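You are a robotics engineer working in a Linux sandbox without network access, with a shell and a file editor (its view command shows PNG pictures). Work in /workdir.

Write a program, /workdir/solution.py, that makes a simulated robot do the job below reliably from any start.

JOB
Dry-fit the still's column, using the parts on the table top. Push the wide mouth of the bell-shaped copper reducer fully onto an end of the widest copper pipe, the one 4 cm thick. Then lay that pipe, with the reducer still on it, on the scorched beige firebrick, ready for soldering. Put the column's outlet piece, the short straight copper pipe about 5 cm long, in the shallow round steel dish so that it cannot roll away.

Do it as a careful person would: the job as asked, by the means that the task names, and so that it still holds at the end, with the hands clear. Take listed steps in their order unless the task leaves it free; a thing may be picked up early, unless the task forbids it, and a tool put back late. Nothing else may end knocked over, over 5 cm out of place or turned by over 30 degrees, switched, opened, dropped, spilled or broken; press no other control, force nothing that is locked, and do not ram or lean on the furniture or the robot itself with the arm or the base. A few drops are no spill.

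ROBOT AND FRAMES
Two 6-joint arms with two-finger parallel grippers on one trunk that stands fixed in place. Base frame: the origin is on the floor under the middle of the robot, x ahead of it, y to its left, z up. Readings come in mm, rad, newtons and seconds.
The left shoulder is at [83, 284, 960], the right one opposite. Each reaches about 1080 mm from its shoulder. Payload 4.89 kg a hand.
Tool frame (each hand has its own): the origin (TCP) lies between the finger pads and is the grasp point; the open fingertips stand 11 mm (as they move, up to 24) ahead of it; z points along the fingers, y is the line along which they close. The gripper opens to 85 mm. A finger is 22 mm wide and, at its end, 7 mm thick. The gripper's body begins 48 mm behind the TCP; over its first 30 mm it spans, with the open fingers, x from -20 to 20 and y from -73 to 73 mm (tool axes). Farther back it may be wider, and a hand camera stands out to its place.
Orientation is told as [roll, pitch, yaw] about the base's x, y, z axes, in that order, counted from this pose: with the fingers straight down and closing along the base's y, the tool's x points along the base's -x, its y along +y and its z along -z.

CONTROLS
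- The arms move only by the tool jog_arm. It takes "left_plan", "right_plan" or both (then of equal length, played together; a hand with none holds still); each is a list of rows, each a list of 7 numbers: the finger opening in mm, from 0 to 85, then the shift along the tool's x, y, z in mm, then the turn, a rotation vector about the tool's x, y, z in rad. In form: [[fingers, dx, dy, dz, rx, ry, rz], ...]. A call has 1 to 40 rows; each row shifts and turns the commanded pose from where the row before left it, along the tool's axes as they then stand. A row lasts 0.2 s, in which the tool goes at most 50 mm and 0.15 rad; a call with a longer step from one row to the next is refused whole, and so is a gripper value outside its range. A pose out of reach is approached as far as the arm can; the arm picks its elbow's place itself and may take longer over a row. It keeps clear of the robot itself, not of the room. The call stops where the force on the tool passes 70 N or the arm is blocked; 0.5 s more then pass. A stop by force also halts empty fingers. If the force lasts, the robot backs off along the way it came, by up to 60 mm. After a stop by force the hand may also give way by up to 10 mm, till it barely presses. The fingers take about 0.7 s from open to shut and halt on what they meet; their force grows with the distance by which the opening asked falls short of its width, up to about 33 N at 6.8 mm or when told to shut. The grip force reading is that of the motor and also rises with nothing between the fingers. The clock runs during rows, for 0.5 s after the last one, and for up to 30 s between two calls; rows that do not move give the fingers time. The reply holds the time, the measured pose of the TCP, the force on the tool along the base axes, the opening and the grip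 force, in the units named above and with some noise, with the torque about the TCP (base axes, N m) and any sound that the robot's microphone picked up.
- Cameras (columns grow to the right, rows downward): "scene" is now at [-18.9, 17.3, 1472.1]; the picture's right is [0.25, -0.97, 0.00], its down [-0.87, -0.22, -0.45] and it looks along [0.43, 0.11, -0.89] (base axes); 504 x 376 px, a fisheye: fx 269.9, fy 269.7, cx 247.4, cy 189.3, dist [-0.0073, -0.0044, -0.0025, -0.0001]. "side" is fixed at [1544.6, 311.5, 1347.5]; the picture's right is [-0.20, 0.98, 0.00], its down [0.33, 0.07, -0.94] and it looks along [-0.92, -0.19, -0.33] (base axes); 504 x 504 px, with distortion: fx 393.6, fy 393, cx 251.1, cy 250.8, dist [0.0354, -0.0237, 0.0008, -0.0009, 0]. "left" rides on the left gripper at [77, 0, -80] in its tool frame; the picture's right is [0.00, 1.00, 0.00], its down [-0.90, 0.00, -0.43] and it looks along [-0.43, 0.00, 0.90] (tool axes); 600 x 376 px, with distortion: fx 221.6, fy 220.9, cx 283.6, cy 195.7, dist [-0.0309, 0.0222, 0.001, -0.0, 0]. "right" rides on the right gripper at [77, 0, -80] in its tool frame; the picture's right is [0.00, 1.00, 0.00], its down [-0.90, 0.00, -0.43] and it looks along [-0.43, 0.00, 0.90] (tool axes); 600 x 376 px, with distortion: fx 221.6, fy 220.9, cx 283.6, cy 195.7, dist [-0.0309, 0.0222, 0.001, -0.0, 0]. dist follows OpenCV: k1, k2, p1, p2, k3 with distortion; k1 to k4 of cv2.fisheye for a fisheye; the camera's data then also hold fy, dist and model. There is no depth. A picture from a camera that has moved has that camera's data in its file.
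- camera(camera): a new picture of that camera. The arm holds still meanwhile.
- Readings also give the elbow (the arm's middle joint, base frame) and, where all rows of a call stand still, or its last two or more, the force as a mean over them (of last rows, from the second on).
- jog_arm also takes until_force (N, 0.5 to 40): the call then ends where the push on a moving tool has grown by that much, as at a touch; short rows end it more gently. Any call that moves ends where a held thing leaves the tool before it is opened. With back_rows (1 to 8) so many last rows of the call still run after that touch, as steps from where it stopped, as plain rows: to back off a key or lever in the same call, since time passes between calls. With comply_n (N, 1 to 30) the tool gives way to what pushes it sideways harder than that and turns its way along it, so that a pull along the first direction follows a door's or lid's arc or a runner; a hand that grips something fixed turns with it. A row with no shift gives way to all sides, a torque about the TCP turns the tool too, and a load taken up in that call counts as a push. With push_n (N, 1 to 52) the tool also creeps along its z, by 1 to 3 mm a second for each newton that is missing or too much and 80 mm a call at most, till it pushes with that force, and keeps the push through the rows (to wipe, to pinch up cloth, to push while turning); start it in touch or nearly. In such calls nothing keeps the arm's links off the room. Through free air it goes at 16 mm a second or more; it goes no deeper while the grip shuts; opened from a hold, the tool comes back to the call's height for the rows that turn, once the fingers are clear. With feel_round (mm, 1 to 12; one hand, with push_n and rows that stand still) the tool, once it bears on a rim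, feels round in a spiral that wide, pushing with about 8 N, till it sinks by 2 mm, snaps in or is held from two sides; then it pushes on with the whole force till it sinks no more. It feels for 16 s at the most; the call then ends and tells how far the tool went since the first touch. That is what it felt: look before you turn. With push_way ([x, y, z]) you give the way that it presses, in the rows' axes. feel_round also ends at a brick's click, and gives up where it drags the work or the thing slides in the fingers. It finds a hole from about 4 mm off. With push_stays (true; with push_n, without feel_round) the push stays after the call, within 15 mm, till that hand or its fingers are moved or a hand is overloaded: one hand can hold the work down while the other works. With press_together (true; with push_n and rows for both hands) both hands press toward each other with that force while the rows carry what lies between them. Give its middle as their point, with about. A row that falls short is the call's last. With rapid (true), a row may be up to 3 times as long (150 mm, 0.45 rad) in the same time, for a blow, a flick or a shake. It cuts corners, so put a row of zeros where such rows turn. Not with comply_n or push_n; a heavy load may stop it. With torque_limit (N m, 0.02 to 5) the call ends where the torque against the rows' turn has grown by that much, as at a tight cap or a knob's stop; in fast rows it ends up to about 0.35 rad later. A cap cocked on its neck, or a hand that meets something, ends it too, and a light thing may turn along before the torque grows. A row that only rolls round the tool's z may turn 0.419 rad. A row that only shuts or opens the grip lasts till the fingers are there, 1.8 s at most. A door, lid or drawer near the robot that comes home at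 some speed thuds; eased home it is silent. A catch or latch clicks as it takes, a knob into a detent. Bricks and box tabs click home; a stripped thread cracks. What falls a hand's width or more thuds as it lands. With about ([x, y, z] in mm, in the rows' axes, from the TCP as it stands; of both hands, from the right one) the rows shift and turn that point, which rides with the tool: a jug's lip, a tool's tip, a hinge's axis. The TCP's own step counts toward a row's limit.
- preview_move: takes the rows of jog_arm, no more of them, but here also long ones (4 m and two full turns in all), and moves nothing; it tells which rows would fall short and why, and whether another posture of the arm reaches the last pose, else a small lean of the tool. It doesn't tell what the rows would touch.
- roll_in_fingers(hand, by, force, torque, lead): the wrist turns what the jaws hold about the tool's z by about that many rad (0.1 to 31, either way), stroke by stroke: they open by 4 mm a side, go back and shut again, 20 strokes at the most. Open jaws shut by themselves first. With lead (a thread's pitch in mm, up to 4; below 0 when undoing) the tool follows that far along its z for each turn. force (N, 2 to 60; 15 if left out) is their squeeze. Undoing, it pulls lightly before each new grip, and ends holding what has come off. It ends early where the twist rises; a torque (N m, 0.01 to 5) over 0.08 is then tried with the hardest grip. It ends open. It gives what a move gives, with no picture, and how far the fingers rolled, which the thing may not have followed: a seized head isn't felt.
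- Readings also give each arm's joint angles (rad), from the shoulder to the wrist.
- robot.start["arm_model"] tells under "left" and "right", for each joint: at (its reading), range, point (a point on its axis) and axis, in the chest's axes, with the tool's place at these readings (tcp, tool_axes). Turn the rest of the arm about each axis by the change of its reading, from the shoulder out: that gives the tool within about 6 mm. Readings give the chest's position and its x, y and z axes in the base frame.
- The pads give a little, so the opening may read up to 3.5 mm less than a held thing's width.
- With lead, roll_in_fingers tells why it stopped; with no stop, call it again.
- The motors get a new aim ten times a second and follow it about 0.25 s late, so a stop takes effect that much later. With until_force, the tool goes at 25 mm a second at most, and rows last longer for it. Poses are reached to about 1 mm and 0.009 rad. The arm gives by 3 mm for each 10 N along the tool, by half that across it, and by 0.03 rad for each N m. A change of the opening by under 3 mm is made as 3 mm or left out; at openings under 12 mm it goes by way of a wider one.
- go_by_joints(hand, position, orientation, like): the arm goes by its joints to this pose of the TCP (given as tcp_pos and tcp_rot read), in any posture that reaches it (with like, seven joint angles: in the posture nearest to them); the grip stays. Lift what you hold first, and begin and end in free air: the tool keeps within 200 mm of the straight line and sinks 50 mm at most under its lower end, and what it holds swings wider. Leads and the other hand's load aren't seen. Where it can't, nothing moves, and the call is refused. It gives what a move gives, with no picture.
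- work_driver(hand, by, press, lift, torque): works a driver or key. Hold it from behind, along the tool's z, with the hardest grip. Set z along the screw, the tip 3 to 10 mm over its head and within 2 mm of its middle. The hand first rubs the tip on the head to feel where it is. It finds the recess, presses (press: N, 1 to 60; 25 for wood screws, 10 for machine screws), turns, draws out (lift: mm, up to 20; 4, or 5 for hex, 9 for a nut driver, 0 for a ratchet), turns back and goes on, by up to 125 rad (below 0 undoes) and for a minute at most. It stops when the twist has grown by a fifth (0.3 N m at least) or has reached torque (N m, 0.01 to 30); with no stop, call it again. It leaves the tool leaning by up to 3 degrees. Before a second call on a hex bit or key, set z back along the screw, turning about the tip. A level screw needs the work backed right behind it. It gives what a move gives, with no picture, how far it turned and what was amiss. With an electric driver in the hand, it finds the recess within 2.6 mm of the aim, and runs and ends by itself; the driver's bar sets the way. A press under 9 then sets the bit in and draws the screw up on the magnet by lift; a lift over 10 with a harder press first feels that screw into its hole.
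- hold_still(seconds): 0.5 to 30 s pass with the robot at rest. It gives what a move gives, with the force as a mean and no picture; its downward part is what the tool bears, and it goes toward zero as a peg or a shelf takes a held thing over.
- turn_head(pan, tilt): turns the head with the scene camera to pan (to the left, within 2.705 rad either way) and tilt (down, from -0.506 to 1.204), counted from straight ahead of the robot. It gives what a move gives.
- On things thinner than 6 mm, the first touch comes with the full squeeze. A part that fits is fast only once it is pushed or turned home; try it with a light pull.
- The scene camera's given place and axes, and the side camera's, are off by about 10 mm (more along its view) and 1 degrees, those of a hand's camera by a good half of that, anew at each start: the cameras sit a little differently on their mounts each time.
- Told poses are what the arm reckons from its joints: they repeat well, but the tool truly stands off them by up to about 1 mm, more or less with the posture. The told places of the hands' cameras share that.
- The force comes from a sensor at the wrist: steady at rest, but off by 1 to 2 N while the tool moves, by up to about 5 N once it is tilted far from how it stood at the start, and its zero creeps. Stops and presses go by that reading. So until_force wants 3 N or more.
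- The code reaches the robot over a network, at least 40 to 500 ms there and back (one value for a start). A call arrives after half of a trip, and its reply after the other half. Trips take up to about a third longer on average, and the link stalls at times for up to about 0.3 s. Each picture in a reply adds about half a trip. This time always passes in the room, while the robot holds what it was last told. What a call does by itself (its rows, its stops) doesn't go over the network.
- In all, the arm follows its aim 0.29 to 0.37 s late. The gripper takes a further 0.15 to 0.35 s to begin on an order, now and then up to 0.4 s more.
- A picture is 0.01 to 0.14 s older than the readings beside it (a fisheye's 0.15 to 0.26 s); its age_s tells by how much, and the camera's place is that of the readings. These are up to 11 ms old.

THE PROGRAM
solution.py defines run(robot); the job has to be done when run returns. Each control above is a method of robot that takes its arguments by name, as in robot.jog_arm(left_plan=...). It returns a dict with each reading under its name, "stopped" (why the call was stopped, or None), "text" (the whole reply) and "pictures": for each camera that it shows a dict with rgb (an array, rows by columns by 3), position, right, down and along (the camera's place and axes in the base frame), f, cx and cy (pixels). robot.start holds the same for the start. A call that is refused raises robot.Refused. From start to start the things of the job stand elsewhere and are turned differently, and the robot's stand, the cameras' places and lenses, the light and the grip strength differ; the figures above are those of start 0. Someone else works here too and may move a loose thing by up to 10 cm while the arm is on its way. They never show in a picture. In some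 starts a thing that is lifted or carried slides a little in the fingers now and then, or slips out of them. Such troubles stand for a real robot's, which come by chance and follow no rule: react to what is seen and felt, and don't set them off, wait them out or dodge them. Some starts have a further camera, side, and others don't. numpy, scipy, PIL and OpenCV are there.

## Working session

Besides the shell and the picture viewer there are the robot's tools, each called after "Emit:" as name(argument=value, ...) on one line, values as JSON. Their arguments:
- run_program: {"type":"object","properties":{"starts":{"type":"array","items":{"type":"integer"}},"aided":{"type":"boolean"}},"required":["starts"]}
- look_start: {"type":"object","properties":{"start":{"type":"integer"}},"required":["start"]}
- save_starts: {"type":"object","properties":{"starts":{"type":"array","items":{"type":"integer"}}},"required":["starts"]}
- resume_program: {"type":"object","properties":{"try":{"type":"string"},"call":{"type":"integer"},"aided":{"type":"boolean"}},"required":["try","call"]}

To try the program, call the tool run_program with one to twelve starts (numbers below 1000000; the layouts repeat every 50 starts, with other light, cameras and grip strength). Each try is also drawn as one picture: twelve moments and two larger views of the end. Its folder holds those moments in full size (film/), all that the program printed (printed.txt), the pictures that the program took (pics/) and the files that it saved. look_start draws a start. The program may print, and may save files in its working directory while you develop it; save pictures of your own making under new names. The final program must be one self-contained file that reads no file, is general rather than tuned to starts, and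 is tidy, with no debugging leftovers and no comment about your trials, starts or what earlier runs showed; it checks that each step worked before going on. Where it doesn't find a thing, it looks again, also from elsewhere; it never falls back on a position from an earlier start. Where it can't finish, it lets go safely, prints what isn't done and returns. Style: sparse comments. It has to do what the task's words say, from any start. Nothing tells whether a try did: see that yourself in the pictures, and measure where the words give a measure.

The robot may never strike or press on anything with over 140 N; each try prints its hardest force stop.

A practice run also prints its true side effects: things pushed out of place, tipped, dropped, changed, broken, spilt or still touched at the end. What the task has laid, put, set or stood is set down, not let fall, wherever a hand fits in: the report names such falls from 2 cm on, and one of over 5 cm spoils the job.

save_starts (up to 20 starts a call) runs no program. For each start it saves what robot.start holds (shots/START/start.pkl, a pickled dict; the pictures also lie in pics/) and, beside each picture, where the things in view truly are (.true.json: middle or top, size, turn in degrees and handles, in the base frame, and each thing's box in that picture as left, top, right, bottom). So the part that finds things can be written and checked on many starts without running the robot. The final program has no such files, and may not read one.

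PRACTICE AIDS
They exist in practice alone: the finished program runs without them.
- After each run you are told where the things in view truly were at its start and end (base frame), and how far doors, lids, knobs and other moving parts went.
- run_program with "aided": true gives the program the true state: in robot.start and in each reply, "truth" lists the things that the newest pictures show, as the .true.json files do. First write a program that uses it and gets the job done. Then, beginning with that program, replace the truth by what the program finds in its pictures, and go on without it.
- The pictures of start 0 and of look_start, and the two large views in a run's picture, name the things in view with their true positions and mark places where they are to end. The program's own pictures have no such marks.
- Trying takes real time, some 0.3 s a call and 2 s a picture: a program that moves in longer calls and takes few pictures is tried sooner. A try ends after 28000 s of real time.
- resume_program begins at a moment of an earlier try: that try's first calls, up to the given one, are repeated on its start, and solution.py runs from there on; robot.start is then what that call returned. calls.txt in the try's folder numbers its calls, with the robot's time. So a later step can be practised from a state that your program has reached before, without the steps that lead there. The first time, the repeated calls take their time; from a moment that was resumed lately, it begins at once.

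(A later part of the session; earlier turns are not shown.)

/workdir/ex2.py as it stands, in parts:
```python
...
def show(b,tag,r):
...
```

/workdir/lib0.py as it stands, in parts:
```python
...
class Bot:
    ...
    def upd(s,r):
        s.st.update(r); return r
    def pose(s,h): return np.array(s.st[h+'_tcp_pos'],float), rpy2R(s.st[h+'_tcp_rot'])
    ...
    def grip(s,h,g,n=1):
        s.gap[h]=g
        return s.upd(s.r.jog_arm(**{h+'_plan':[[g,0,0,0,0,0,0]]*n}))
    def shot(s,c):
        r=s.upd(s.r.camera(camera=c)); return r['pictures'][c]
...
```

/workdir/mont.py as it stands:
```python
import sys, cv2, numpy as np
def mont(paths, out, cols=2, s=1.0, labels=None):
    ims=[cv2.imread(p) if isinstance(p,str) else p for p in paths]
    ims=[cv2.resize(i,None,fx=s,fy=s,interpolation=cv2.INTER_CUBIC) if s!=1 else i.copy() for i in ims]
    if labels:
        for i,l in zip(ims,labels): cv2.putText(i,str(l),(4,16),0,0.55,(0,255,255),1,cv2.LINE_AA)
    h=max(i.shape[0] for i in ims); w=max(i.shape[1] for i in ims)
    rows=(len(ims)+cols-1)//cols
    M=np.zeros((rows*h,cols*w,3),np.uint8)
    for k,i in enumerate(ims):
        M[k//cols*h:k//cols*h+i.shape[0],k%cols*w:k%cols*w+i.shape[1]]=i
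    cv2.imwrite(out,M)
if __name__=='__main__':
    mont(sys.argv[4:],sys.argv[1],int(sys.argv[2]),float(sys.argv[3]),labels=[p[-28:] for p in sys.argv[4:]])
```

```bash
cd /workdir; sed -n 93,104p runs/004_start2/printed.txt | cut -c1-170; P=runs/004_start2/pics; python3 mont.py tmp/a.png 3 1 $P/{007_left,012_left,014_left,024_right,028_right,033_left,034_right,037_left,046_left,063_left}.png $P/{040_scene,064_side}.png
```

```text
   copper reduc [651.0, 30.0, 968.0] 0.0 91 []
in -13: t=47.4 stop=None
   left p=[650.4, 8.7, 968.4] r=[0.0, -0.185, 1.574] F=[1.6, 25.5, -2.3] T=[0.13, 0.08, 0.43] gap=43.9 gf=28.5
   right p=[651.6, -159.4, 976.5] r=[0.003, -0.242, 1.567] F=[-1.5, -24.9, -2.3] T=[-0.26, 0.01, -0.14] gap=40.3 gf=27.9
   wide copper  [651.0, -162.0, 971.0] 0.0 91
   copper reduc [651.0, 26.0, 968.0] 1.0 91 []
in -16: t=48.8 stop=None
   left p=[648.7, -0.0, 969.8] r=[0.0, -0.176, 1.563] F=[1.7, 9.4, -3.2] T=[0.14, -0.03, 0.09] gap=43.9 gf=27.8
   right p=[650.7, -153.0, 976.2] r=[0.003, -0.251, 1.579] F=[-1.7, -8.3, -2.6] T=[-0.15, 0.05, 0.11] gap=40.3 gf=27.9
   wide copper  [651.0, -156.0, 971.0] 1.0 90
   copper reduc [650.0, 20.0, 969.0] 0.0 93 []
in -19: t=49.9 stop=None
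```

View /workdir/tmp/a.png

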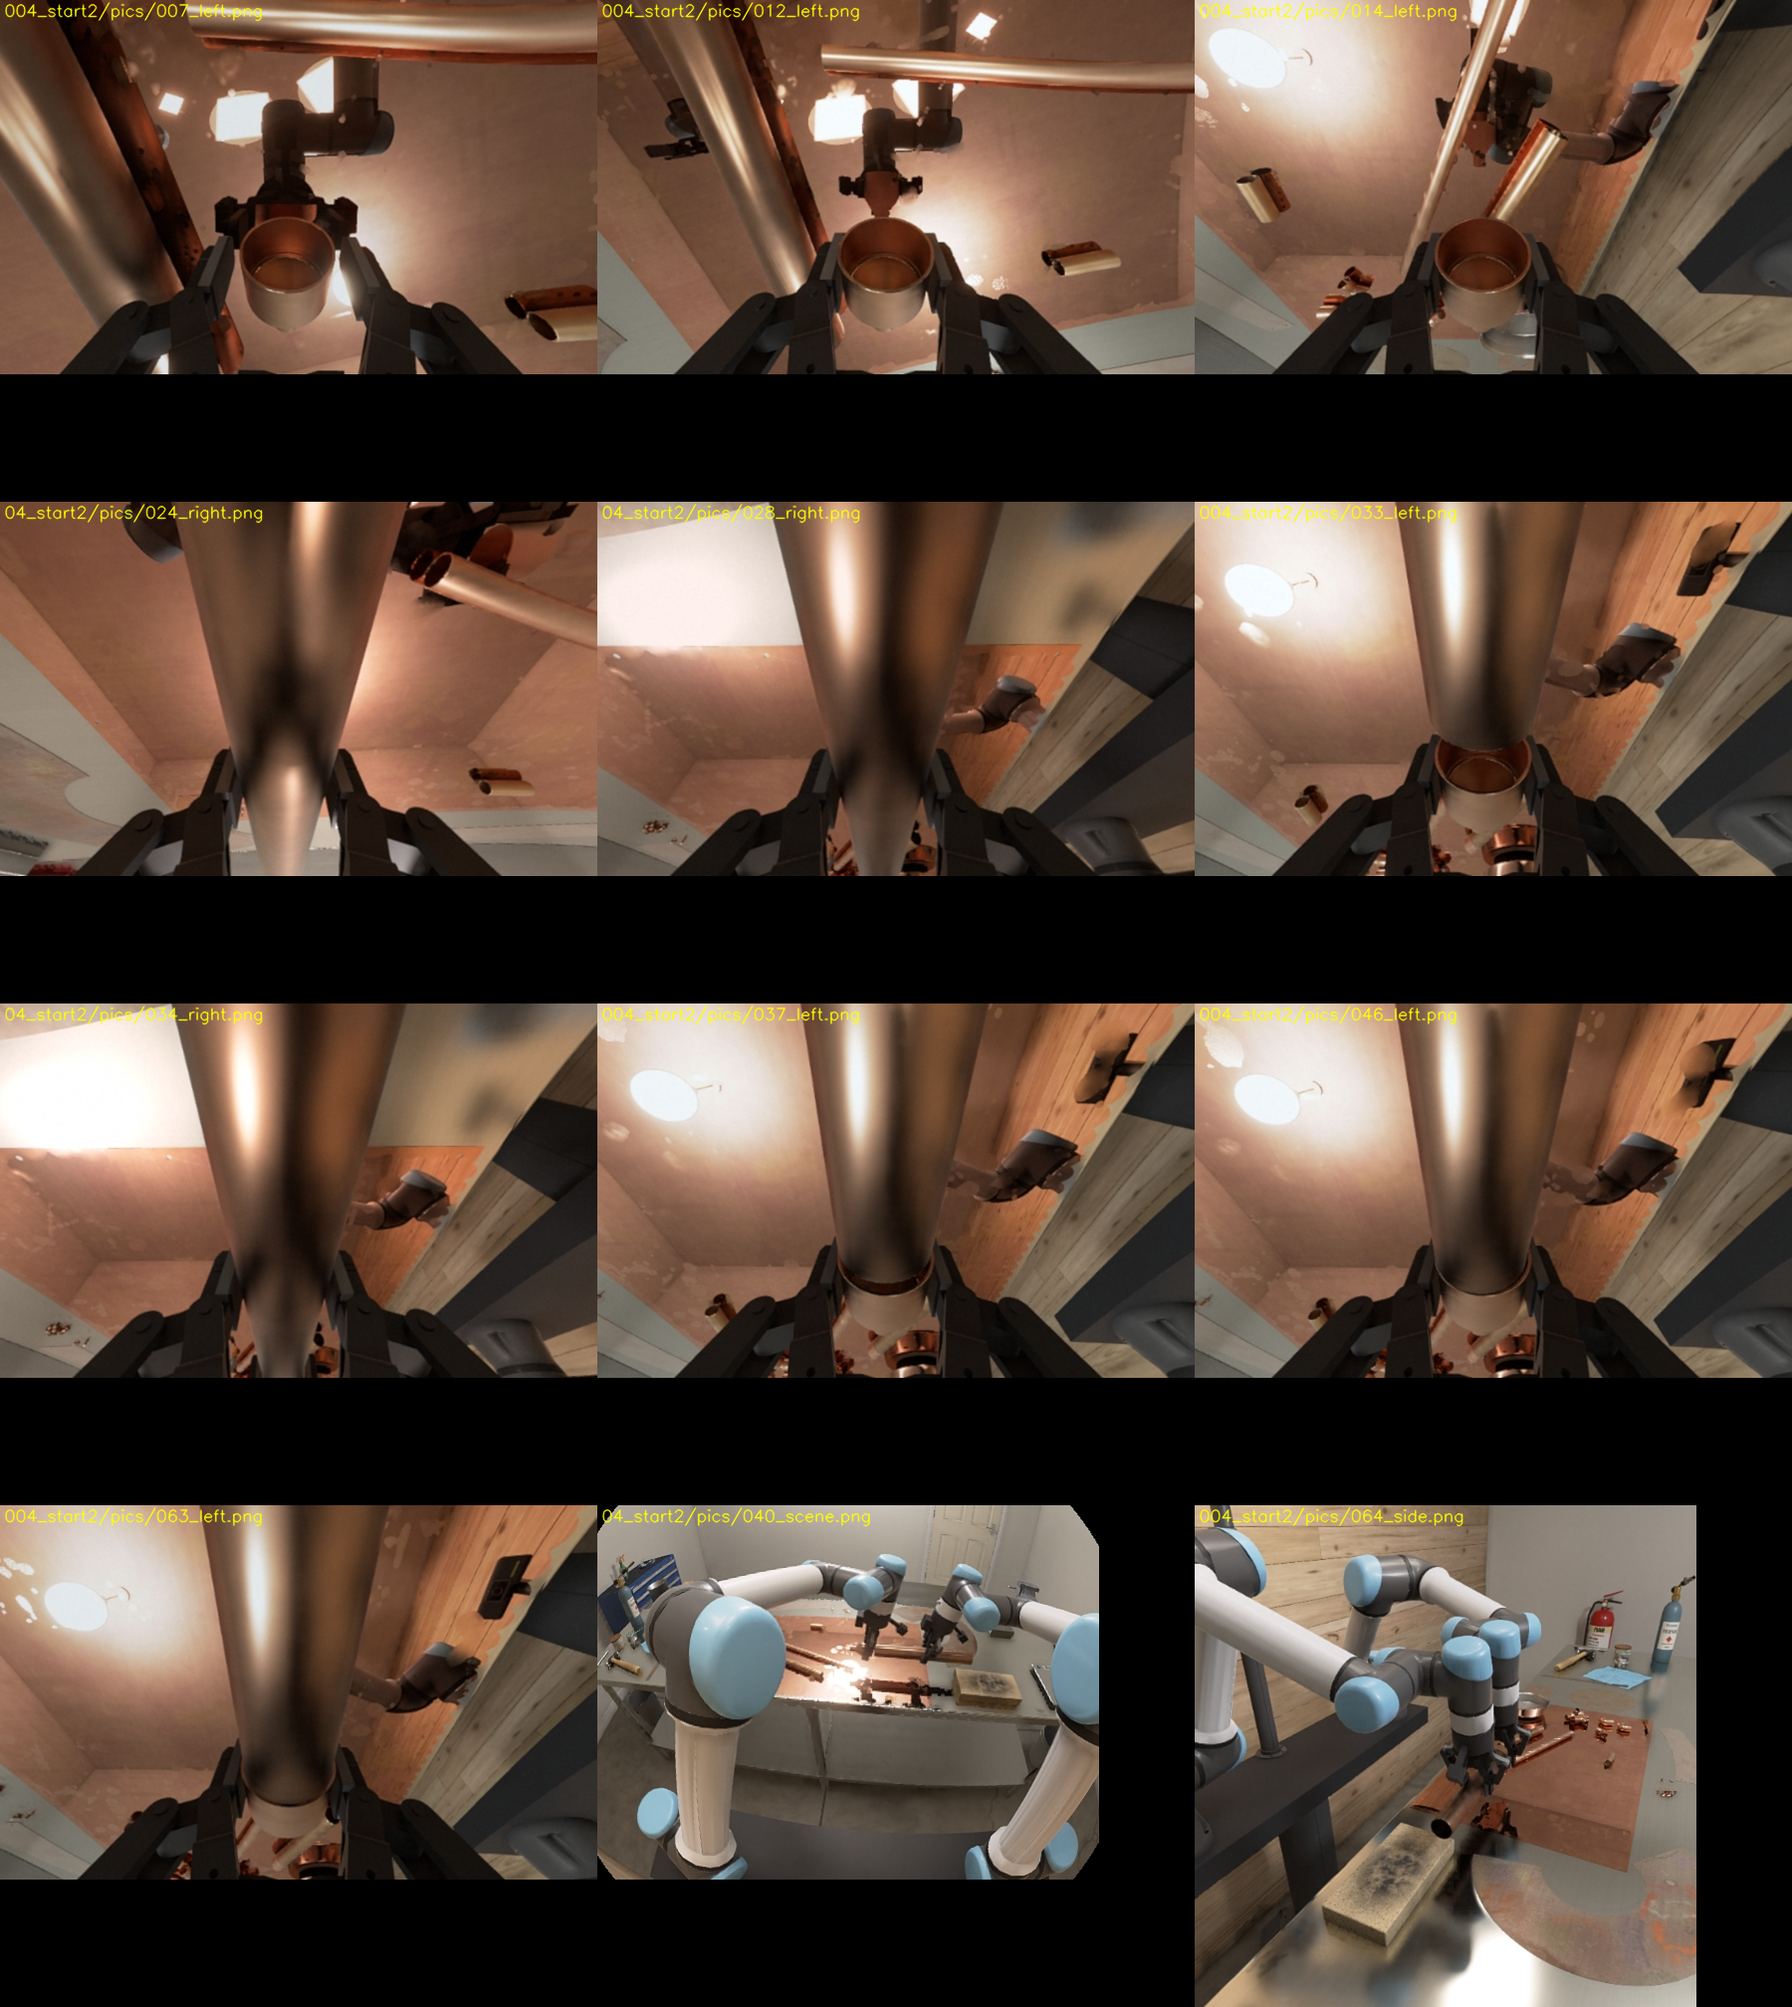

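```bash
cd /workdir; tail -3 runs/004_start2/calls.txt; sed -n '1,/^def run/p' ex2.py | head -n -1 > lib1.py; cat > ex3.py <<'E'
def run(robot):
    b=Bot(robot); b.gap={'left':0,'right':0}
    b.shot('left')
    def rel(h,d,n=1,**kw):
        p,R=b.pose(h); v=R.T@np.array(d,float)/n
        return b.upd(robot.jog_arm(**{h+'_plan':[[b.gap[h],*map(float,v),0,0,0]]*n},**kw))
    for k in range(10):
        r=rel('left',[0,-2,0]); show(b,f'in {k}',r)
        if r['left_wrist_force'][1]>19: break
    b.shot('left')
    for k in range(7):
        r=rel('left',[0,2,0]); show(b,f'out {k}',r)
    for k in range(10):
        r=rel('left',[0,-2,0]); show(b,f'in {k}',r)
        if r['left_wrist_force'][1]>17: break
    r=rel('left',[0,6,0]); show(b,f'relax',r)
    r=b.grip('left',70); b.shot('left'); show(b,'open',r)
    r=rel('left',[0,60,60],3); b.shot('left'); show(b,'away',r)
    r=b.upd(robot.hold_still(seconds=3));b.shot('left'); show(b,'still',r)
    for k in range(4):
        r=rel('right',[0,0,0],3); show(b,'zero',r)
E
cat lib0.py lib1.py ex3.py > solution.py
```

```text
54 56.1 s camera
55 56.3 s camera
56 58.0 s hold_still
```

Emit:
resume_program(try="runs/004_start2", call=56, aided=true)

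```text
start 2: the program ran to its end; ended at 90 s after 32 calls; force stops 0; side effects: column pipe is still touched; picture: runs/005_start2/film.png
truly, at the start (base frame, mm): wide copper pipe middle [703.0, -13.0, 911.0], turned -94.0 degrees; firebrick top [600.0, -380.0, 922.0], turned 90.0 degrees; short copper pipe middle [864.0, 230.0, 898.0], turned -5.0 degrees; steel parts dish middle [573.0, 447.0, 912.0], turned 98.0 degrees; first bend of the large copper sheet middle [728.0, -150.0, 890.0], turned to -0.0 degrees (shut 0.0, open 45.0); firebrick middle [600.0, -380.0, 906.0], turned 90.0 degrees; medium copper pipe middle [626.0, 242.0, 901.0], turned -23.0 degrees; second bend of the large copper sheet middle [728.0, -93.0, 890.0], turned to -0.0 degrees (shut 0.0, open 45.0); third bend of the large copper sheet middle [728.0, -36.0, 890.0], turned to 0.0 degrees (shut 0.0, open 45.0); 29 cm thin copper pipe middle [688.0, 204.0, 898.0], turned -22.0 degrees; fourth bend of the large copper sheet middle [728.0, 21.0, 890.0], turned to -0.0 degrees (shut 0.0, open 45.0); seventh bend of the large copper sheet middle [728.0, 247.0, 890.0], turned to 0.0 degrees (shut 0.0, open 45.0); eighth bend of the large copper sheet middle [728.0, 304.0, 890.0], turned to -0.0 degrees (shut 0.0, open 45.0); large copper sheet middle [728.0, 191.0, 890.0], turned 90.0 degrees; ninth bend of the large copper sheet middle [728.0, 361.0, 890.0], turned to -0.0 degrees (shut 0.0, open 45.0); copper reducer coupling middle [774.0, 64.0, 911.0], turned -109.0 degrees
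truly, at the end (base frame, mm): wide copper pipe middle [651.0, -154.0, 970.0], turned 0.0 degrees; firebrick top [600.0, -380.0, 922.0], turned 90.0 degrees; short copper pipe middle [864.0, 230.0, 898.0], turned -5.0 degrees; steel parts dish middle [573.0, 447.0, 912.0], turned 98.0 degrees; copper reducer coupling middle [650.0, 7.0, 970.0], turned 0.0 degrees; first bend of the large copper sheet middle [728.0, -150.0, 890.0], turned to -0.0 degrees (shut 0.0, open 45.0); second bend of the large copper sheet middle [728.0, -93.0, 890.0], turned to -0.0 degrees (shut 0.0, open 45.0); fourth bend of the large copper sheet middle [728.0, 21.0, 890.0], turned to -0.0 degrees (shut 0.0, open 45.0); third bend of the large copper sheet middle [728.0, -36.0, 890.0], turned to 0.0 degrees (shut 0.0, open 45.0); fifth bend of the large copper sheet middle [728.0, 77.0, 890.0], turned to -0.0 degrees (shut 0.0, open 45.0); sixth bend of the large copper sheet middle [728.0, 134.0, 890.0], turned to 0.0 degrees (shut 0.0, open 45.0); 29 cm thin copper pipe middle [688.0, 204.0, 898.0], turned -22.0 degrees; large copper sheet middle [728.0, 191.0, 890.0], turned 90.0 degrees; medium copper pipe middle [626.0, 242.0, 901.0], turned -23.0 degrees; firebrick middle [600.0, -380.0, 906.0], turned 90.0 degrees; seventh bend of the large copper sheet middle [728.0, 247.0, 890.0], turned to 0.0 degrees (shut 0.0, open 45.0)
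truly, parts that move: first bend of the large copper sheet turns from 0 (shut) to 45 (open) degrees: -0 at the start, -0 to -0 on the way, -0 at the end; second bend of the large copper sheet turns from 0 (shut) to 45 (open) degrees: -0 at the start, -0 to -0 on the way, -0 at the end; third bend of the large copper sheet turns from 0 (shut) to 45 (open) degrees: 0 at the start, 0 to 0 on the way, 0 at the end; fourth bend of the large copper sheet turns from 0 (shut) to 45 (open) degrees: -0 at the start, -0 to -0 on the way, -0 at the end; seventh bend of the large copper sheet turns from 0 (shut) to 45 (open) degrees: 0 at the start, 0 to 0 on the way, 0 at the end; eighth bend of the large copper sheet turns from 0 (shut) to 45 (open) degrees: -0 at the start, -0 to -0 on the way, -0 at the end; ninth bend of the large copper sheet turns from 0 (shut) to 45 (open) degrees: -0 at the start, -0 to -0 on the way, -0 at the end; sixth bend of the large copper sheet turns from 0 (shut) to 45 (open) degrees: 0 at the start, 0 to 0 on the way, 0 at the end
] 0.0 90
   copper reduc [651.0, 3.0, 970.0] 0.0 90 []
open: t=78.8 stop=None
   left p=[649.8, -20.4, 970.0] r=[-0.009, -0.166, 1.573] F=[-0.2, 0.4, -0.6] T=[-0.05, 0.01, 0.01] gap=70.6 gf=0.2
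   right p=[650.8, -150.3, 975.5] r=[0.004, -0.253, 1.576] F=[-0.8, 0.0, -4.7] T=[-0.13, -0.12, -0.03] gap=40.3 gf=28.1
   wide copper  [651.0, -154.0, 970.0] 0.0 90
   copper reduc [650.0, 7.0, 970.0] 0.0 90 []
away: t=80.3 stop=None
   left p=[649.7, 39.3, 1029.9] r=[-0.009, -0.164, 1.573] F=[0.2, 0.1, -0.6] T=[0.0, 0.05, 0.02] gap=70.6 gf=0.1
   right p=[650.9, -150.3, 975.4] r=[0.004, -0.253, 1.576] F=[-0.7, 0.5, -4.8] T=[-0.21, -0.11, -0.02] gap=40.3 gf=27.7
   wide copper  [651.0, -154.0, 970.0] 0.0 90
   copper reduc [650.0, 7.0, 970.0] 0.0 90 []
still: t=84.2 stop=None
   left p=[649.8, 39.2, 1029.9] r=[-0.009, -0.166, 1.573] F=[0.8, 0.1, -0.7] T=[0.0, 0.13, 0.03] gap=70.6 gf=0.0
   right p=[650.8, -150.3, 975.5] r=[0.004, -0.253, 1.576] F=[-0.9, 0.3, -4.7] T=[-0.19, -0.13, -0.02] gap=40.3 gf=27.3
   wide copper  [651.0, -154.0, 970.0] 0.0 90
   copper reduc [650.0, 7.0, 970.0] 0.0 90 []
zero: t=85.7 stop=None
   left p=[649.8, 39.2, 1029.9] r=[-0.009, -0.166, 1.573] F=[0.2, 0.1, -0.9] T=[0.0, 0.04, 0.01] gap=70.6 gf=0.2
   right p=[650.8, -150.3, 975.5] r=[0.004, -0.253, 1.576] F=[-0.8, 0.5, -4.9] T=[-0.2, -0.12, -0.02] gap=40.3 gf=28.1
   wide copper  [651.0, -154.0, 970.0] 0.0 90
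   copper reduc [650.0, 7.0, 970.0] 0.0 90 []
zero: t=87.0 stop=None
   left p=[649.8, 39.2, 1029.9] r=[-0.009, -0.166, 1.573] F=[0.4, 0.2, -0.5] T=[-0.02, 0.08, 0.01] gap=70.6 gf=0.0
   right p=[650.8, -150.3, 975.5] r=[0.004, -0.253, 1.576] F=[-0.7, 0.4, -4.9] T=[-0.19, -0.12, -0.03] gap=40.3 gf=28.0
   wide copper  [651.0, -154.0, 970.0] 0.0 90
   copper reduc [650.0, 7.0, 970.0] 0.0 90 []
zero: t=88.3 stop=None
   left p=[649.8, 39.2, 1029.9] r=[-0.009, -0.166, 1.573] F=[0.3, 0.2, -0.9] T=[-0.01, 0.07, 0.01] gap=70.6 gf=0.0
   right p=[650.8, -150.3, 975.5] r=[0.004, -0.253, 1.576] F=[-0.7, 0.4, -4.8] T=[-0.18, -0.12, -0.02] gap=40.3 gf=27.8
   wide copper  [651.0, -154.0, 970.0] 0.0 90
   copper reduc [650.0, 7.0, 970.0] 0.0 90 []
zero: t=89.7 stop=None
   left p=[649.8, 39.2, 1029.9] r=[-0.009, -0.166, 1.573] F=[0.4, 0.4, -0.8] T=[-0.04, 0.08, 0.01] gap=70.6 gf=0.1
   right p=[650.8, -150.3, 975.5] r=[0.004, -0.253, 1.576] F=[-0.7, 0.3, -4.9] T=[-0.18, -0.11, -0.02] gap=40.3 gf=27.7
   wide copper  [651.0, -154.0, 970.0] 0.0 90
   copper reduc [650.0, 7.0, 970.0] 0.0 90 []
```

```bash
cd /workdir; cat > pp.py <<'E'
import sys,re
t=open(sys.argv[1]+'/printed.txt').read()
for blk in re.split(r'\n(?=\S)',t):
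    L=blk.split('\n')
    if len(L)<3: print(blk[:200]); continue
    f=lambda l:' '.join(re.findall(r'(?:p|F|T)=\[[^\]]*\]',l)).replace(', ',',')
    print(L[0][:40],'| L',f(L[1]),'| R',f(L[2]),'|',' '.join(x.strip()[12:].replace(', ',',').replace('[]','') for x in L[3:]))
E
python3 pp.py runs/005_start2 | head -28
```

```text
in 0: t=59.1 stop=None | L p=[650.3,-15.3,969.1] F=[0.7,9.4,-3.0] T=[0.29,0.22,0.02] | R p=[651.4,-153.2,976.7] F=[-1.0,-9.3,-2.9] T=[-0.13,-0.21,-0.03] |  [651.0,-157.0,971.0] 0.0 91  [651.0,5.0,969.0] 0.0 92 
in 1: t=60.0 stop=None | L p=[650.3,-16.4,969.1] F=[0.5,12.4,-3.1] T=[0.25,0.16,0.03] | R p=[651.5,-154.2,976.6] F=[-1.2,-12.1,-2.6] T=[-0.13,-0.18,-0.01] |  [651.0,-158.0,971.0] 0.0 91  [651.0,4.0,969.0] 0.0 92 
in 2: t=61.0 stop=None | L p=[650.6,-17.7,969.1] F=[0.6,16.2,-3.1] T=[0.13,0.17,0.02] | R p=[651.8,-155.3,976.9] F=[-0.7,-15.3,-2.6] T=[-0.13,-0.15,-0.01] |  [652.0,-159.0,971.0] 0.0 91  [651.0,3.0,969.0] 0.0 92 
in 3: t=61.9 stop=None | L p=[650.8,-18.5,969.0] F=[0.9,18.2,-3.3] T=[0.12,0.17,0.04] | R p=[651.8,-156.1,976.8] F=[-0.6,-17.5,-2.6] T=[-0.12,-0.09,0.0] |  [652.0,-160.0,971.0] 0.0 91  [651.0,2.0,969.0] 0.0 92 
in 4: t=62.9 stop=None | L p=[650.6,-20.3,968.9] F=[0.9,20.7,-2.8] T=[0.23,0.19,0.02] | R p=[651.5,-157.0,976.8] F=[-1.1,-20.2,-3.1] T=[-0.23,-0.17,0.04] |  [652.0,-161.0,971.0] 0.0 91  [651.0,0.0,969.0] 0.0 91 ['heard: snap']
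out 0: t=64.0 stop=None | L p=[650.6,-19.2,969.1] F=[0.6,17.3,-3.0] T=[0.21,0.27,0.01] | R p=[651.7,-155.7,976.9] F=[-0.7,-16.2,-3.3] T=[-0.28,-0.23,0.04] |  [652.0,-159.0,971.0] 0.0 91  [651.0,1.0,969.0] 0.0 91 
out 1: t=64.9 stop=None | L p=[650.5,-18.1,969.1] F=[0.5,13.8,-3.0] T=[0.21,0.25,0.05] | R p=[651.4,-154.6,976.8] F=[-0.3,-12.7,-3.4] T=[-0.29,-0.19,-0.04] |  [651.0,-158.0,971.0] 0.0 91  [651.0,2.0,969.0] 0.0 91 
out 2: t=65.9 stop=None | L p=[650.0,-17.0,969.3] F=[0.8,10.6,-3.3] T=[0.25,0.07,0.12] | R p=[651.0,-153.5,976.9] F=[-0.6,-9.8,-2.6] T=[-0.18,-0.02,-0.02] |  [651.0,-157.0,971.0] 0.0 91  [650.0,3.0,969.0] 0.0 91 
out 3: t=66.8 stop=None | L p=[650.2,-16.0,969.0] F=[1.1,8.5,-3.8] T=[0.25,0.11,0.11] | R p=[651.1,-152.8,976.5] F=[-1.4,-7.4,-1.8] T=[-0.18,-0.12,0.07] |  [651.0,-156.0,971.0] 0.0 91  [651.0,4.0,969.0] 0.0 91 
out 4: t=67.8 stop=None | L p=[649.8,-14.7,968.8] F=[0.3,4.3,-2.7] T=[0.29,0.07,0.11] | R p=[651.0,-151.5,976.5] F=[-0.5,-3.9,-3.2] T=[-0.22,-0.09,-0.05] |  [651.0,-155.0,971.0] 0.0 91  [650.0,5.0,969.0] 0.0 91 
out 5: t=68.7 stop=None | L p=[649.4,-13.8,969.3] F=[0.6,1.9,-3.0] T=[0.32,0.01,0.12] | R p=[650.7,-150.4,976.6] F=[-0.6,-2.0,-2.7] T=[-0.13,0.0,-0.02] |  [651.0,-154.0,971.0] 0.0 91  [650.0,7.0,969.0] 0.0 91 
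out 6: t=69.8 stop=None | L p=[649.4,-13.0,969.6] F=[0.7,-1.8,-3.0] T=[0.31,0.1,0.13] | R p=[650.7,-149.7,976.5] F=[-0.4,1.8,-2.6] T=[-0.1,-0.05,-0.05] |  [651.0,-153.0,971.0] 0.0 90  [650.0,7.0,970.0] 0.0 90 
in 0: t=70.7 stop=None | L p=[649.7,-13.7,969.6] F=[0.0,0.0,-2.7] T=[0.31,0.15,0.07] | R p=[650.9,-150.5,976.5] F=[-0.1,0.2,-2.8] T=[-0.19,-0.15,-0.06] |  [651.0,-154.0,971.0] 0.0 90  [650.0,7.0,970.0] 0.0 90 
in 1: t=71.6 stop=None | L p=[650.1,-14.5,969.6] F=[-0.2,3.3,-3.1] T=[0.19,0.09,0.09] | R p=[651.0,-151.4,976.7] F=[0.2,-2.9,-2.7] T=[-0.12,-0.08,-0.13] |  [651.0,-155.0,971.0] 0.0 90  [651.0,6.0,970.0] 0.0 90 
in 2: t=72.6 stop=None | L p=[650.1,-16.0,969.7] F=[0.4,6.6,-3.2] T=[0.3,0.09,0.01] | R p=[651.0,-152.6,976.5] F=[-1.1,-6.2,-2.2] T=[-0.17,-0.15,0.03] |  [651.0,-156.0,971.0] 0.0 90  [651.0,4.0,970.0] 0.0 90 
in 3: t=73.5 stop=None | L p=[650.2,-17.0,969.6] F=[0.3,10.0,-3.4] T=[0.16,0.01,-0.03] | R p=[651.3,-153.8,976.6] F=[-0.7,-9.4,-2.1] T=[-0.09,-0.03,0.05] |  [651.0,-157.0,971.0] 0.0 90  [651.0,3.0,970.0] 0.0 90 
in 4: t=74.4 stop=None | L p=[650.6,-17.9,969.8] F=[-0.9,13.9,-2.2] T=[-0.16,0.01,0.05] | R p=[651.4,-154.8,976.2] F=[0.8,-12.5,-2.8] T=[-0.05,0.01,-0.17] |  [651.0,-158.0,971.0] 0.0 90  [651.0,2.0,970.0] 0.0 90 
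in 5: t=75.4 stop=None | L p=[650.5,-18.9,969.6] F=[0.7,16.5,-1.9] T=[-0.03,0.25,0.08] | R p=[651.6,-155.8,976.4] F=[-0.9,-15.3,-2.8] T=[-0.2,-0.2,0.0] |  [651.0,-159.0,971.0] 0.0 90  [651.0,1.0,970.0] 0.0 90 
in 6: t=76.3 stop=None | L p=[650.7,-20.5,969.5] F=[0.6,19.8,-2.5] T=[-0.06,0.12,-0.02] | R p=[651.8,-157.0,976.4] F=[-0.7,-18.3,-2.4] T=[-0.14,-0.08,0.08] |  [652.0,-161.0,971.0] 0.0 90  [651.0,0.0,970.0] 0.0 90 
relax: t=77.3 stop=None | L p=[650.3,-17.1,969.4] F=[0.5,9.9,-2.9] T=[0.19,0.03,0.05] | R p=[651.5,-153.5,976.0] F=[-0.6,-9.4,-2.5] T=[-0.14,-0.04,0.03] |  [651.0,-157.0,971.0] 0.0 90  [651.0,3.0,970.0] 0.0 90 
open: t=78.8 stop=None | L p=[649.8,-20.4,970.0] F=[-0.2,0.4,-0.6] T=[-0.05,0.01,0.01] | R p=[650.8,-150.3,975.5] F=[-0.8,0.0,-4.7] T=[-0.13,-0.12,-0.03] |  [651.0,-154.0,970.0] 0.0 90  [650.0,7.0,970.0] 0.0 90 
away: t=80.3 stop=None | L p=[649.7,39.3,1029.9] F=[0.2,0.1,-0.6] T=[0.0,0.05,0.02] | R p=[650.9,-150.3,975.4] F=[-0.7,0.5,-4.8] T=[-0.21,-0.11,-0.02] |  [651.0,-154.0,970.0] 0.0 90  [650.0,7.0,970.0] 0.0 90 
still: t=84.2 stop=None | L p=[649.8,39.2,1029.9] F=[0.8,0.1,-0.7] T=[0.0,0.13,0.03] | R p=[650.8,-150.3,975.5] F=[-0.9,0.3,-4.7] T=[-0.19,-0.13,-0.02] |  [651.0,-154.0,970.0] 0.0 90  [650.0,7.0,970.0] 0.0 90 
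zero: t=85.7 stop=None | L p=[649.8,39.2,1029.9] F=[0.2,0.1,-0.9] T=[0.0,0.04,0.01] | R p=[650.8,-150.3,975.5] F=[-0.8,0.5,-4.9] T=[-0.2,-0.12,-0.02] |  [651.0,-154.0,970.0] 0.0 90  [650.0,7.0,970.0] 0.0 90 
zero: t=87.0 stop=None | L p=[649.8,39.2,1029.9] F=[0.4,0.2,-0.5] T=[-0.02,0.08,0.01] | R p=[650.8,-150.3,975.5] F=[-0.7,0.4,-4.9] T=[-0.19,-0.12,-0.03] |  [651.0,-154.0,970.0] 0.0 90  [650.0,7.0,970.0] 0.0 90 
zero: t=88.3 stop=None | L p=[649.8,39.2,1029.9] F=[0.3,0.2,-0.9] T=[-0.01,0.07,0.01] | R p=[650.8,-150.3,975.5] F=[-0.7,0.4,-4.8] T=[-0.18,-0.12,-0.02] |  [651.0,-154.0,970.0] 0.0 90  [650.0,7.0,970.0] 0.0 90 
zero: t=89.7 stop=None | L p=[649.8,39.2,1029.9] F=[0.4,0.4,-0.8] T=[-0.04,0.08,0.01] | R p=[650.8,-150.3,975.5] F=[-0.7,0.3,-4.9] T=[-0.18,-0.11,-0.02] |  [651.0,-154.0,970.0] 0.0 90  [650.0,7.0,970.0] 0.0 90  
```

```bash
cd /workdir; sed -n 28,40p runs/004_start2/calls.txt; cat >> lib1.py <<'E'
def mkrel(b):
    def rel(h,d,n=1,rv=(0,0,0),**kw):
        p,R=b.pose(h); v=R.T@np.array(d,float)/n; w=R.T@np.array(rv,float)/n
        return b.upd(b.r.jog_arm(**{h+'_plan':[[b.gap[h],*map(float,v),*map(float,w)]]*n},**kw))
    return rel
E
cat > ex4.py <<'E'
def run(robot):
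    b=Bot(robot); b.gap={'left':0,'right':0}; rel=mkrel(b)
    b.shot('left')
    r=rel('left',[0,0,2.0]); show(b,'base',r)
    for dx,dz in [(0,0),(0,1),(0,-1),(0,2),(0,-2),(0,3),(1,0),(-1,0),(2,0),(-2,0),(3,0)]:
        r=rel('left',[dx,0,dz])
        r=rel('left',[0,-17,0],6); show(b,f'off {dx},{dz}',r)
        r=rel('left',[0,17,0],3)
        r=rel('left',[-dx,0,-dz])
    show(b,'base',r)
    r=rel('left',[0,-30,0],10); show(b,'in',r)
    for k in range(25):
        r=rel('left',[0,-1,0]); show(b,f'in {k}',r)
        if 'snap' in r['text'] or r['left_wrist_force'][1]>24: break
    r=b.grip('left',0)
    print(r.keys())
E
cat lib0.py lib1.py ex4.py > solution.py
```

```text
28 36.5 s camera
29 36.7 s camera
30 37.8 s jog_arm
31 37.9 s camera
32 38.1 s camera
33 38.2 s camera
34 38.4 s camera
35 39.6 s jog_arm
36 39.8 s camera
37 41.0 s jog_arm
38 42.1 s jog_arm
39 43.2 s jog_arm
40 43.4 s camera
```

Emit:
resume_program(try="runs/004_start2", call=34, aided=true)

```text
start 2: the program ran to its end; ended at 117 s after 66 calls; force stops 0; side effects: column pipe is still touched; reducer is still touched; picture: runs/006_start2/film.png
truly, at the start (base frame, mm): wide copper pipe middle [703.0, -13.0, 911.0], turned -94.0 degrees; firebrick top [600.0, -380.0, 922.0], turned 90.0 degrees; short copper pipe middle [864.0, 230.0, 898.0], turned -5.0 degrees; steel parts dish middle [573.0, 447.0, 912.0], turned 98.0 degrees; first bend of the large copper sheet middle [728.0, -150.0, 890.0], turned to -0.0 degrees (shut 0.0, open 45.0); firebrick middle [600.0, -380.0, 906.0], turned 90.0 degrees; medium copper pipe middle [626.0, 242.0, 901.0], turned -23.0 degrees; second bend of the large copper sheet middle [728.0, -93.0, 890.0], turned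 to -0.0 degrees (shut 0.0, open 45.0); third bend of the large copper sheet middle [728.0, -36.0, 890.0], turned to 0.0 degrees (shut 0.0, open 45.0); 29 cm thin copper pipe middle [688.0, 204.0, 898.0], turned -22.0 degrees; fourth bend of the large copper sheet middle [728.0, 21.0, 890.0], turned to -0.0 degrees (shut 0.0, open 45.0); seventh bend of the large copper sheet middle [728.0, 247.0, 890.0], turned to 0.0 degrees (shut 0.0, open 45.0); eighth bend of the large copper sheet middle [728.0, 304.0, 890.0], turned to -0.0 degrees (shut 0.0, open 45.0); large copper sheet middle [728.0, 191.0, 890.0], turned 90.0 degrees; ninth bend of the large copper sheet middle [728.0, 361.0, 890.0], turned to -0.0 degrees (shut 0.0, open 45.0); copper reducer coupling middle [774.0, 64.0, 911.0], turned -109.0 degrees
truly, at the end (base frame, mm): wide copper pipe middle [652.0, -156.0, 971.0], turned 0.0 degrees; firebrick top [600.0, -380.0, 922.0], turned 90.0 degrees; short copper pipe middle [864.0, 230.0, 898.0], turned -5.0 degrees; steel parts dish middle [573.0, 447.0, 912.0], turned 98.0 degrees; copper reducer coupling middle [652.0, 4.0, 967.0], turned 0.0 degrees; third bend of the large copper sheet middle [728.0, -36.0, 890.0], turned to 0.0 degrees (shut 0.0, open 45.0); fourth bend of the large copper sheet middle [728.0, 21.0, 890.0], turned to -0.0 degrees (shut 0.0, open 45.0); first bend of the large copper sheet middle [728.0, -150.0, 890.0], turned to -0.0 degrees (shut 0.0, open 45.0); second bend of the large copper sheet middle [728.0, -93.0, 890.0], turned to -0.0 degrees (shut 0.0, open 45.0); fifth bend of the large copper sheet middle [728.0, 77.0, 890.0], turned to -0.0 degrees (shut 0.0, open 45.0); sixth bend of the large copper sheet middle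 [728.0, 134.0, 890.0], turned to 0.0 degrees (shut 0.0, open 45.0); 29 cm thin copper pipe middle [688.0, 204.0, 898.0], turned -22.0 degrees; large copper sheet middle [728.0, 191.0, 890.0], turned 90.0 degrees; firebrick middle [600.0, -380.0, 906.0], turned 90.0 degrees; medium copper pipe middle [626.0, 242.0, 901.0], turned -23.0 degrees; seventh bend of the large copper sheet middle [728.0, 247.0, 890.0], turned to 0.0 degrees (shut 0.0, open 45.0)
truly, parts that move: first bend of the large copper sheet turns from 0 (shut) to 45 (open) degrees: -0 at the start, -0 to -0 on the way, -0 at the end; second bend of the large copper sheet turns from 0 (shut) to 45 (open) degrees: -0 at the start, -0 to -0 on the way, -0 at the end; third bend of the large copper sheet turns from 0 (shut) to 45 (open) degrees: 0 at the start, 0 to 0 on the way, 0 at the end; fourth bend of the large copper sheet turns from 0 (shut) to 45 (open) degrees: -0 at the start, -0 to -0 on the way, -0 at the end; seventh bend of the large copper sheet turns from 0 (shut) to 45 (open) degrees: 0 at the start, 0 to 0 on the way, 0 at the end; eighth bend of the large copper sheet turns from 0 (shut) to 45 (open) degrees: -0 at the start, -0 to -0 on the way, -0 at the end; ninth bend of the large copper sheet turns from 0 (shut) to 45 (open) degrees: -0 at the start, -0 to -0 on the way, -0 at the end; sixth bend of the large copper sheet turns from 0 (shut) to 45 (open) degrees: 0 at the start, 0 to 0 on the way, 0 at the end
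 gf=28.9
   right p=[651.5, -154.5, 975.7] r=[0.004, -0.25, 1.569] F=[-1.1, -15.1, -3.3] T=[-0.15, -0.14, -0.02] gap=40.3 gf=27.7
   wide copper  [651.0, -155.0, 971.0] 0.0 91
   copper reduc [652.0, 7.0, 967.0] 0.0 92 []
in 13: t=112.0 stop=None
   left p=[650.6, -9.9, 967.7] r=[-0.003, -0.19, 1.574] F=[0.6, 16.2, -2.3] T=[0.06, 0.08, 0.05] gap=43.9 gf=28.8
   right p=[651.4, -154.7, 975.7] r=[0.004, -0.248, 1.571] F=[-1.2, -15.9, -3.5] T=[-0.15, -0.13, 0.0] gap=40.3 gf=27.6
   wide copper  [651.0, -155.0, 971.0] 0.0 91
   copper reduc [651.0, 7.0, 967.0] 0.0 92 []
in 14: t=113.0 stop=None
   left p=[651.3, -10.6, 967.5] r=[-0.003, -0.19, 1.574] F=[0.2, 18.1, -2.0] T=[0.05, 0.03, 0.01] gap=43.9 gf=29.2
   right p=[651.6, -155.5, 975.9] r=[0.004, -0.246, 1.569] F=[-0.9, -17.8, -3.4] T=[-0.19, -0.11, -0.01] gap=40.3 gf=27.8
   wide copper  [651.0, -155.0, 971.0] 0.0 91
   copper reduc [652.0, 6.0, 967.0] 0.0 92 []
in 15: t=113.9 stop=None
   left p=[651.5, -11.1, 967.7] r=[-0.003, -0.19, 1.574] F=[0.2, 18.8, -2.3] T=[0.11, 0.06, 0.02] gap=43.9 gf=28.7
   right p=[651.7, -156.0, 976.0] r=[0.004, -0.248, 1.569] F=[-0.8, -18.7, -3.2] T=[-0.17, -0.11, -0.05] gap=40.3 gf=27.5
   wide copper  [652.0, -156.0, 971.0] 0.0 91
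   copper reduc [652.0, 5.0, 967.0] 0.0 92 []
in 16: t=114.9 stop=None
   left p=[651.5, -11.8, 967.9] r=[-0.003, -0.19, 1.574] F=[0.2, 21.4, -2.5] T=[-0.04, 0.06, 0.0] gap=43.9 gf=28.4
   right p=[651.9, -156.4, 976.2] r=[0.003, -0.248, 1.567] F=[-0.7, -20.5, -2.9] T=[-0.13, -0.1, -0.04] gap=40.3 gf=27.5
   wide copper  [652.0, -156.0, 971.0] 0.0 91
   copper reduc [652.0, 5.0, 968.0] 0.0 92 []
in 17: t=115.8 stop=None
   left p=[651.4, -12.8, 967.4] r=[-0.004, -0.192, 1.573] F=[-0.7, 20.6, -2.3] T=[0.1, 0.2, -0.04] gap=43.9 gf=29.2
   right p=[651.9, -156.4, 976.2] r=[0.003, -0.244, 1.568] F=[0.5, -19.8, -4.2] T=[-0.36, -0.21, -0.15] gap=40.3 gf=27.7
   wide copper  [652.0, -157.0, 971.0] 0.0 91
   copper reduc [652.0, 4.0, 967.0] 0.0 91 ['heard: snap']
dict_keys(['stopped', 'text', 'time', 'left_tcp_pos', 'left_tcp_rot', 'left_wrist_force', 'left_mean force', 'left_ft_torque', 'left_finger_gap', 'left_gripper_force', 'left_joint angles', 'left_elbow', 'right_tcp_pos', 'right_tcp_rot', 'right_wrist_force', 'right_mean force', 'right_ft_torque', 'right_finger_gap', 'right_gripper_force', 'right_joint angles', 'right_elbow', "left joints allow a turn about the tool's z of", 'chest position', 'chest axes', 'head pan, tilt', 'truth', 'pictures'])
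```

```bash
cd /workdir; python3 pp.py $(ls -d runs/* | tail -1) | sed 's/stop=None//; s/\.0,/,/g' | head -50
```

```text
base: t=39.6  | L p=[650.2,29.1,970.9] F=[0.1,0.3,-1.9] T=[-0.03,0.07,0.02] | R p=[650.7,-150.2,975.9] F=[0.1,1,-4.2] T=[-0.13,0.01,-0.01] |  [651,-150,971.0] 0.0 91  [651,45,971.0] 0.0 90 
off 0,0: t=42.5  | L p=[650.5,17.4,969.9] F=[-0.5,14.8,-2.5] T=[0.14,0.08,-0.19] | R p=[651.7,-154.7,975.8] F=[0.5,-13.9,-4.0] T=[-0.24,-0.03,0.06] |  [651,-155,971.0] 0.0 91  [651,33,970.0] 0.0 89 
off 0,1: t=47.7  | L p=[650.7,17,970.9] F=[-0.2,14.3,-1.3] T=[0.07,0.11,-0.12] | R p=[651.6,-154.8,975.6] F=[0.4,-13.6,-4.0] T=[-0.31,-0.05,0.08] |  [651,-155,971.0] 0.0 91  [651,33,971.0] 0.0 89 
off 0,-1: t=52.8  | L p=[650.4,12.2,969.0] F=[0.2,0.2,-0.9] T=[-0.04,0.05,0.02] | R p=[651.2,-149.7,975.6] F=[-0.2,-0.2,-4.0] T=[-0.08,-0.03,-0.01] |  [651,-150,971.0] 0.0 91  [651,28,969.0] 0.0 90 
off 0,2: t=58.0  | L p=[650.9,17.2,971.5] F=[-0.4,15.5,-2.2] T=[0.02,0.05,-0.11] | R p=[651.6,-154.9,975.8] F=[0.3,-14.3,-3.2] T=[-0.17,-0.04,0.05] |  [652,-155,971.0] 0.0 91  [652,33,972.0] 0.0 89 
off 0,-2: t=63.1  | L p=[650.4,17.3,966.9] F=[0.2,15.6,-1.3] T=[-0.25,0.07,-0.08] | R p=[651.4,-154.7,975.9] F=[-0.7,-14.6,-5.1] T=[-0.06,-0.09,0.05] |  [651,-155,971.0] 0.0 91  [651,34,967.0] 0.0 91 
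off 0,3: t=68.2  | L p=[650.7,17.1,971.9] F=[-0.1,15.7,-1.8] T=[-0.01,0.03,-0.08] | R p=[651.5,-154.9,975.8] F=[-0.5,-15,-3.7] T=[-0.15,-0.08,0.05] |  [651,-155,971.0] 0.0 91  [651,33,972.0] 0.0 90 
off 1,0: t=73.4  | L p=[651.5,17.3,968.9] F=[-1,15.5,-1.6] T=[-0.2,0.03,-0.26] | R p=[651.6,-154.9,975.6] F=[1.2,-14.3,-4.2] T=[-0.1,0.04,0.1] |  [652,-155,971.0] 0.0 91  [652,33,969.0] 0.0 91 
off -1,0: t=78.5  | L p=[650,17.4,969.3] F=[1.4,15.2,-1.5] T=[-0.28,0.08,0.25] | R p=[651.3,-154.6,975.9] F=[-1.9,-13.7,-4.0] T=[0.01,-0.11,-0.03] |  [651,-155,971.0] 0.0 90  [650,33,969.0] 1.0 91 
off 2,0: t=83.7  | L p=[653,17.4,969.2] F=[0.6,15.2,-2.6] T=[-0.14,0.05,-0.07] | R p=[651.5,-154.8,975.7] F=[-0.3,-14.4,-3.3] T=[0.04,0.03,0.12] |  [651,-155,971.0] 0.0 91  [654,34,969.0] 0.0 91 
off -2,0: t=88.8  | L p=[649.1,17.5,969.1] F=[1.4,15,-2.3] T=[-0.05,0.08,0.15] | R p=[651.3,-154.8,975.7] F=[-2.3,-13.9,-2.8] T=[-0.08,-0.15,0.07] |  [651,-155,971.0] 0.0 91  [649,34,969.0] 1.0 91 
off 3,0: t=93.9  | L p=[653.9,17.4,968.2] F=[0.3,15.6,-2.0] T=[-0.24,0.17,-0.07] | R p=[651.8,-155,976.1] F=[0.3,-14.5,-3.7] T=[0,-0.03,0.05] |  [652,-155,971.0] 0.0 91  [655,33,968.0] 0.0 91 
base: t=96.2  | L p=[650.3,29.4,968.6] F=[0.4,0.5,-2.0] T=[-0.05,0.07,0.04] | R p=[650.9,-149.7,975.6] F=[0,0.5,-4.3] T=[-0.07,0,-0.01] |  [651,-150,971.0] 0.0 90  [651,45,968.0] 0.0 91 
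in: t=99.0  | L p=[650.4,1.6,968.1] F=[-0.1,6.8,-1.4] T=[0.09,0.1,0.02] | R p=[651.1,-151.8,975.6] F=[-0.4,-5.9,-4.0] T=[-0.29,-0.13,-0.04] |  [651,-152,971.0] 0.0 91  [651,18,968.0] 0.0 93 
in 0: t=99.9  | L p=[650.3,0.8,968.6] F=[0.4,7.8,-2.1] T=[0.13,0.13,0.02] | R p=[651.1,-152.1,975.8] F=[-0.7,-6.7,-3.0] T=[-0.27,-0.14,0.02] |  [651,-152,971.0] 0.0 91  [651,17,968.0] 0.0 93 
in 1: t=100.8  | L p=[650.2,-1.3,968.4] F=[0.8,6.8,-2.5] T=[0.16,0.16,0.03] | R p=[651.1,-151.8,975.9] F=[-0.9,-6.3,-3.1] T=[-0.21,-0.17,-0.02] |  [651,-152,971.0] 0.0 91  [651,15,968.0] 0.0 92 
in 2: t=101.8  | L p=[650.2,-1.3,968.4] F=[0.7,7,-2.6] T=[0.13,0.16,0.01] | R p=[651.1,-151.8,975.9] F=[-0.7,-5.8,-3.4] T=[-0.25,-0.15,0.0] |  [651,-152,971.0] 0.0 91  [651,15,968.0] 0.0 92 
in 3: t=102.7  | L p=[650,-4.2,968.2] F=[0.1,3.6,-1.9] T=[0.11,0.1,0.0] | R p=[650.9,-150.5,975.7] F=[-0.3,-2.9,-3.7] T=[-0.16,-0.1,0.0] |  [651,-150,971.0] 0.0 91  [651,12,968.0] 0.0 92 
in 4: t=103.6  | L p=[650.3,-4.9,968.3] F=[0.2,4.5,-2.5] T=[0.09,0.14,0.01] | R p=[651,-150.8,975.7] F=[-0.1,-3.9,-3.4] T=[-0.14,-0.09,-0.03] |  [651,-150,971.0] 0.0 91  [651,12,968.0] 0.0 92 
in 5: t=104.6  | L p=[649.9,-5.4,968.3] F=[0.9,5.5,-2.6] T=[0.12,0.14,0.03] | R p=[650.9,-151.1,975.8] F=[-0.3,-5,-3.5] T=[-0.14,-0.04,0.03] |  [651,-151,971.0] 0.0 91  [651,11,968.0] 0.0 92 
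in 6: t=105.5  | L p=[650.5,-5.8,968.1] F=[0.7,5.9,-2.4] T=[0.11,0.17,0.03] | R p=[651.1,-151.3,975.8] F=[0.1,-5.4,-3.7] T=[-0.14,-0.03,-0.01] |  [651,-151,971.0] 0.0 91  [651,11,968.0] 0.0 92 
in 7: t=106.4  | L p=[650.2,-6.6,968.1] F=[0.5,8.3,-2.6] T=[0.02,0.07,0.03] | R p=[651,-151.7,975.8] F=[-0.3,-7.3,-3.4] T=[-0.14,-0.03,0.01] |  [651,-152,971.0] 0.0 91  [651,10,968.0] 0.0 92 
in 8: t=107.4  | L p=[650.7,-7.2,968.0] F=[0.1,9.1,-2.1] T=[0.1,0.09,0.03] | R p=[651.3,-152.2,975.8] F=[-0.6,-8.3,-3.7] T=[-0.19,-0.13,-0.06] |  [651,-152,971.0] 0.0 91  [651,9,968.0] 0.0 92 
in 9: t=108.3  | L p=[651,-8.1,967.7] F=[-0.3,11.2,-1.9] T=[0.08,0.04,0.01] | R p=[651.4,-153,976.0] F=[-0.5,-10.4,-3.5] T=[-0.22,-0.11,-0.07] |  [651,-153,971.0] 0.0 91  [651,9,967.0] 0.0 92 
in 10: t=109.2  | L p=[651.2,-8.6,967.6] F=[-0.1,12.5,-1.8] T=[0.04,0.08,-0.01] | R p=[651.5,-153.4,976.0] F=[-0.3,-11.7,-3.5] T=[-0.2,-0.1,-0.06] |  [651,-153,971.0] 0.0 91  [652,8,967.0] 0.0 92 
in 11: t=110.2  | L p=[650.8,-8.6,967.6] F=[0.3,13,-1.8] T=[0.08,0.05,0.03] | R p=[651.3,-153.7,975.9] F=[-0.8,-12.5,-3.5] T=[-0.2,-0.09,0.0] |  [651,-154,971.0] 0.0 91  [651,8,967.0] 0.0 92 
in 12: t=111.1  | L p=[650.7,-9.7,967.9] F=[0.1,15.4,-2.7] T=[0.09,0.04,0.03] | R p=[651.5,-154.5,975.7] F=[-1.1,-15.1,-3.3] T=[-0.15,-0.14,-0.02] |  [651,-155,971.0] 0.0 91  [652,7,967.0] 0.0 92 
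in 13: t=112.0  | L p=[650.6,-9.9,967.7] F=[0.6,16.2,-2.3] T=[0.06,0.08,0.05] | R p=[651.4,-154.7,975.7] F=[-1.2,-15.9,-3.5] T=[-0.15,-0.13,0.0] |  [651,-155,971.0] 0.0 91  [651,7,967.0] 0.0 92 
in 14: t=113.0  | L p=[651.3,-10.6,967.5] F=[0.2,18.1,-2.0] T=[0.05,0.03,0.01] | R p=[651.6,-155.5,975.9] F=[-0.9,-17.8,-3.4] T=[-0.19,-0.11,-0.01] |  [651,-155,971.0] 0.0 91  [652,6,967.0] 0.0 92 
in 15: t=113.9  | L p=[651.5,-11.1,967.7] F=[0.2,18.8,-2.3] T=[0.11,0.06,0.02] | R p=[651.7,-156,976.0] F=[-0.8,-18.7,-3.2] T=[-0.17,-0.11,-0.05] |  [652,-156,971.0] 0.0 91  [652,5,967.0] 0.0 92 
in 16: t=114.9  | L p=[651.5,-11.8,967.9] F=[0.2,21.4,-2.5] T=[-0.04,0.06,0.0] | R p=[651.9,-156.4,976.2] F=[-0.7,-20.5,-2.9] T=[-0.13,-0.1,-0.04] |  [652,-156,971.0] 0.0 91  [652,5,968.0] 0.0 92 
in 17: t=115.8  | L p=[651.4,-12.8,967.4] F=[-0.7,20.6,-2.3] T=[0.1,0.2,-0.04] | R p=[651.9,-156.4,976.2] F=[0.5,-19.8,-4.2] T=[-0.36,-0.21,-0.15] |  [652,-157,971.0] 0.0 91  [652,4,967.0] 0.0 91 ['heard: snap']
dict_keys(['stopped', 'text', 'time', 'left_tcp_pos', 'left_tcp_rot', 'left_wrist_force', 'left_mean force', 'left_ft_torque', 'left_finger_gap', 'left_gripper_force', 'left_joint angles', 'left_elbow
```

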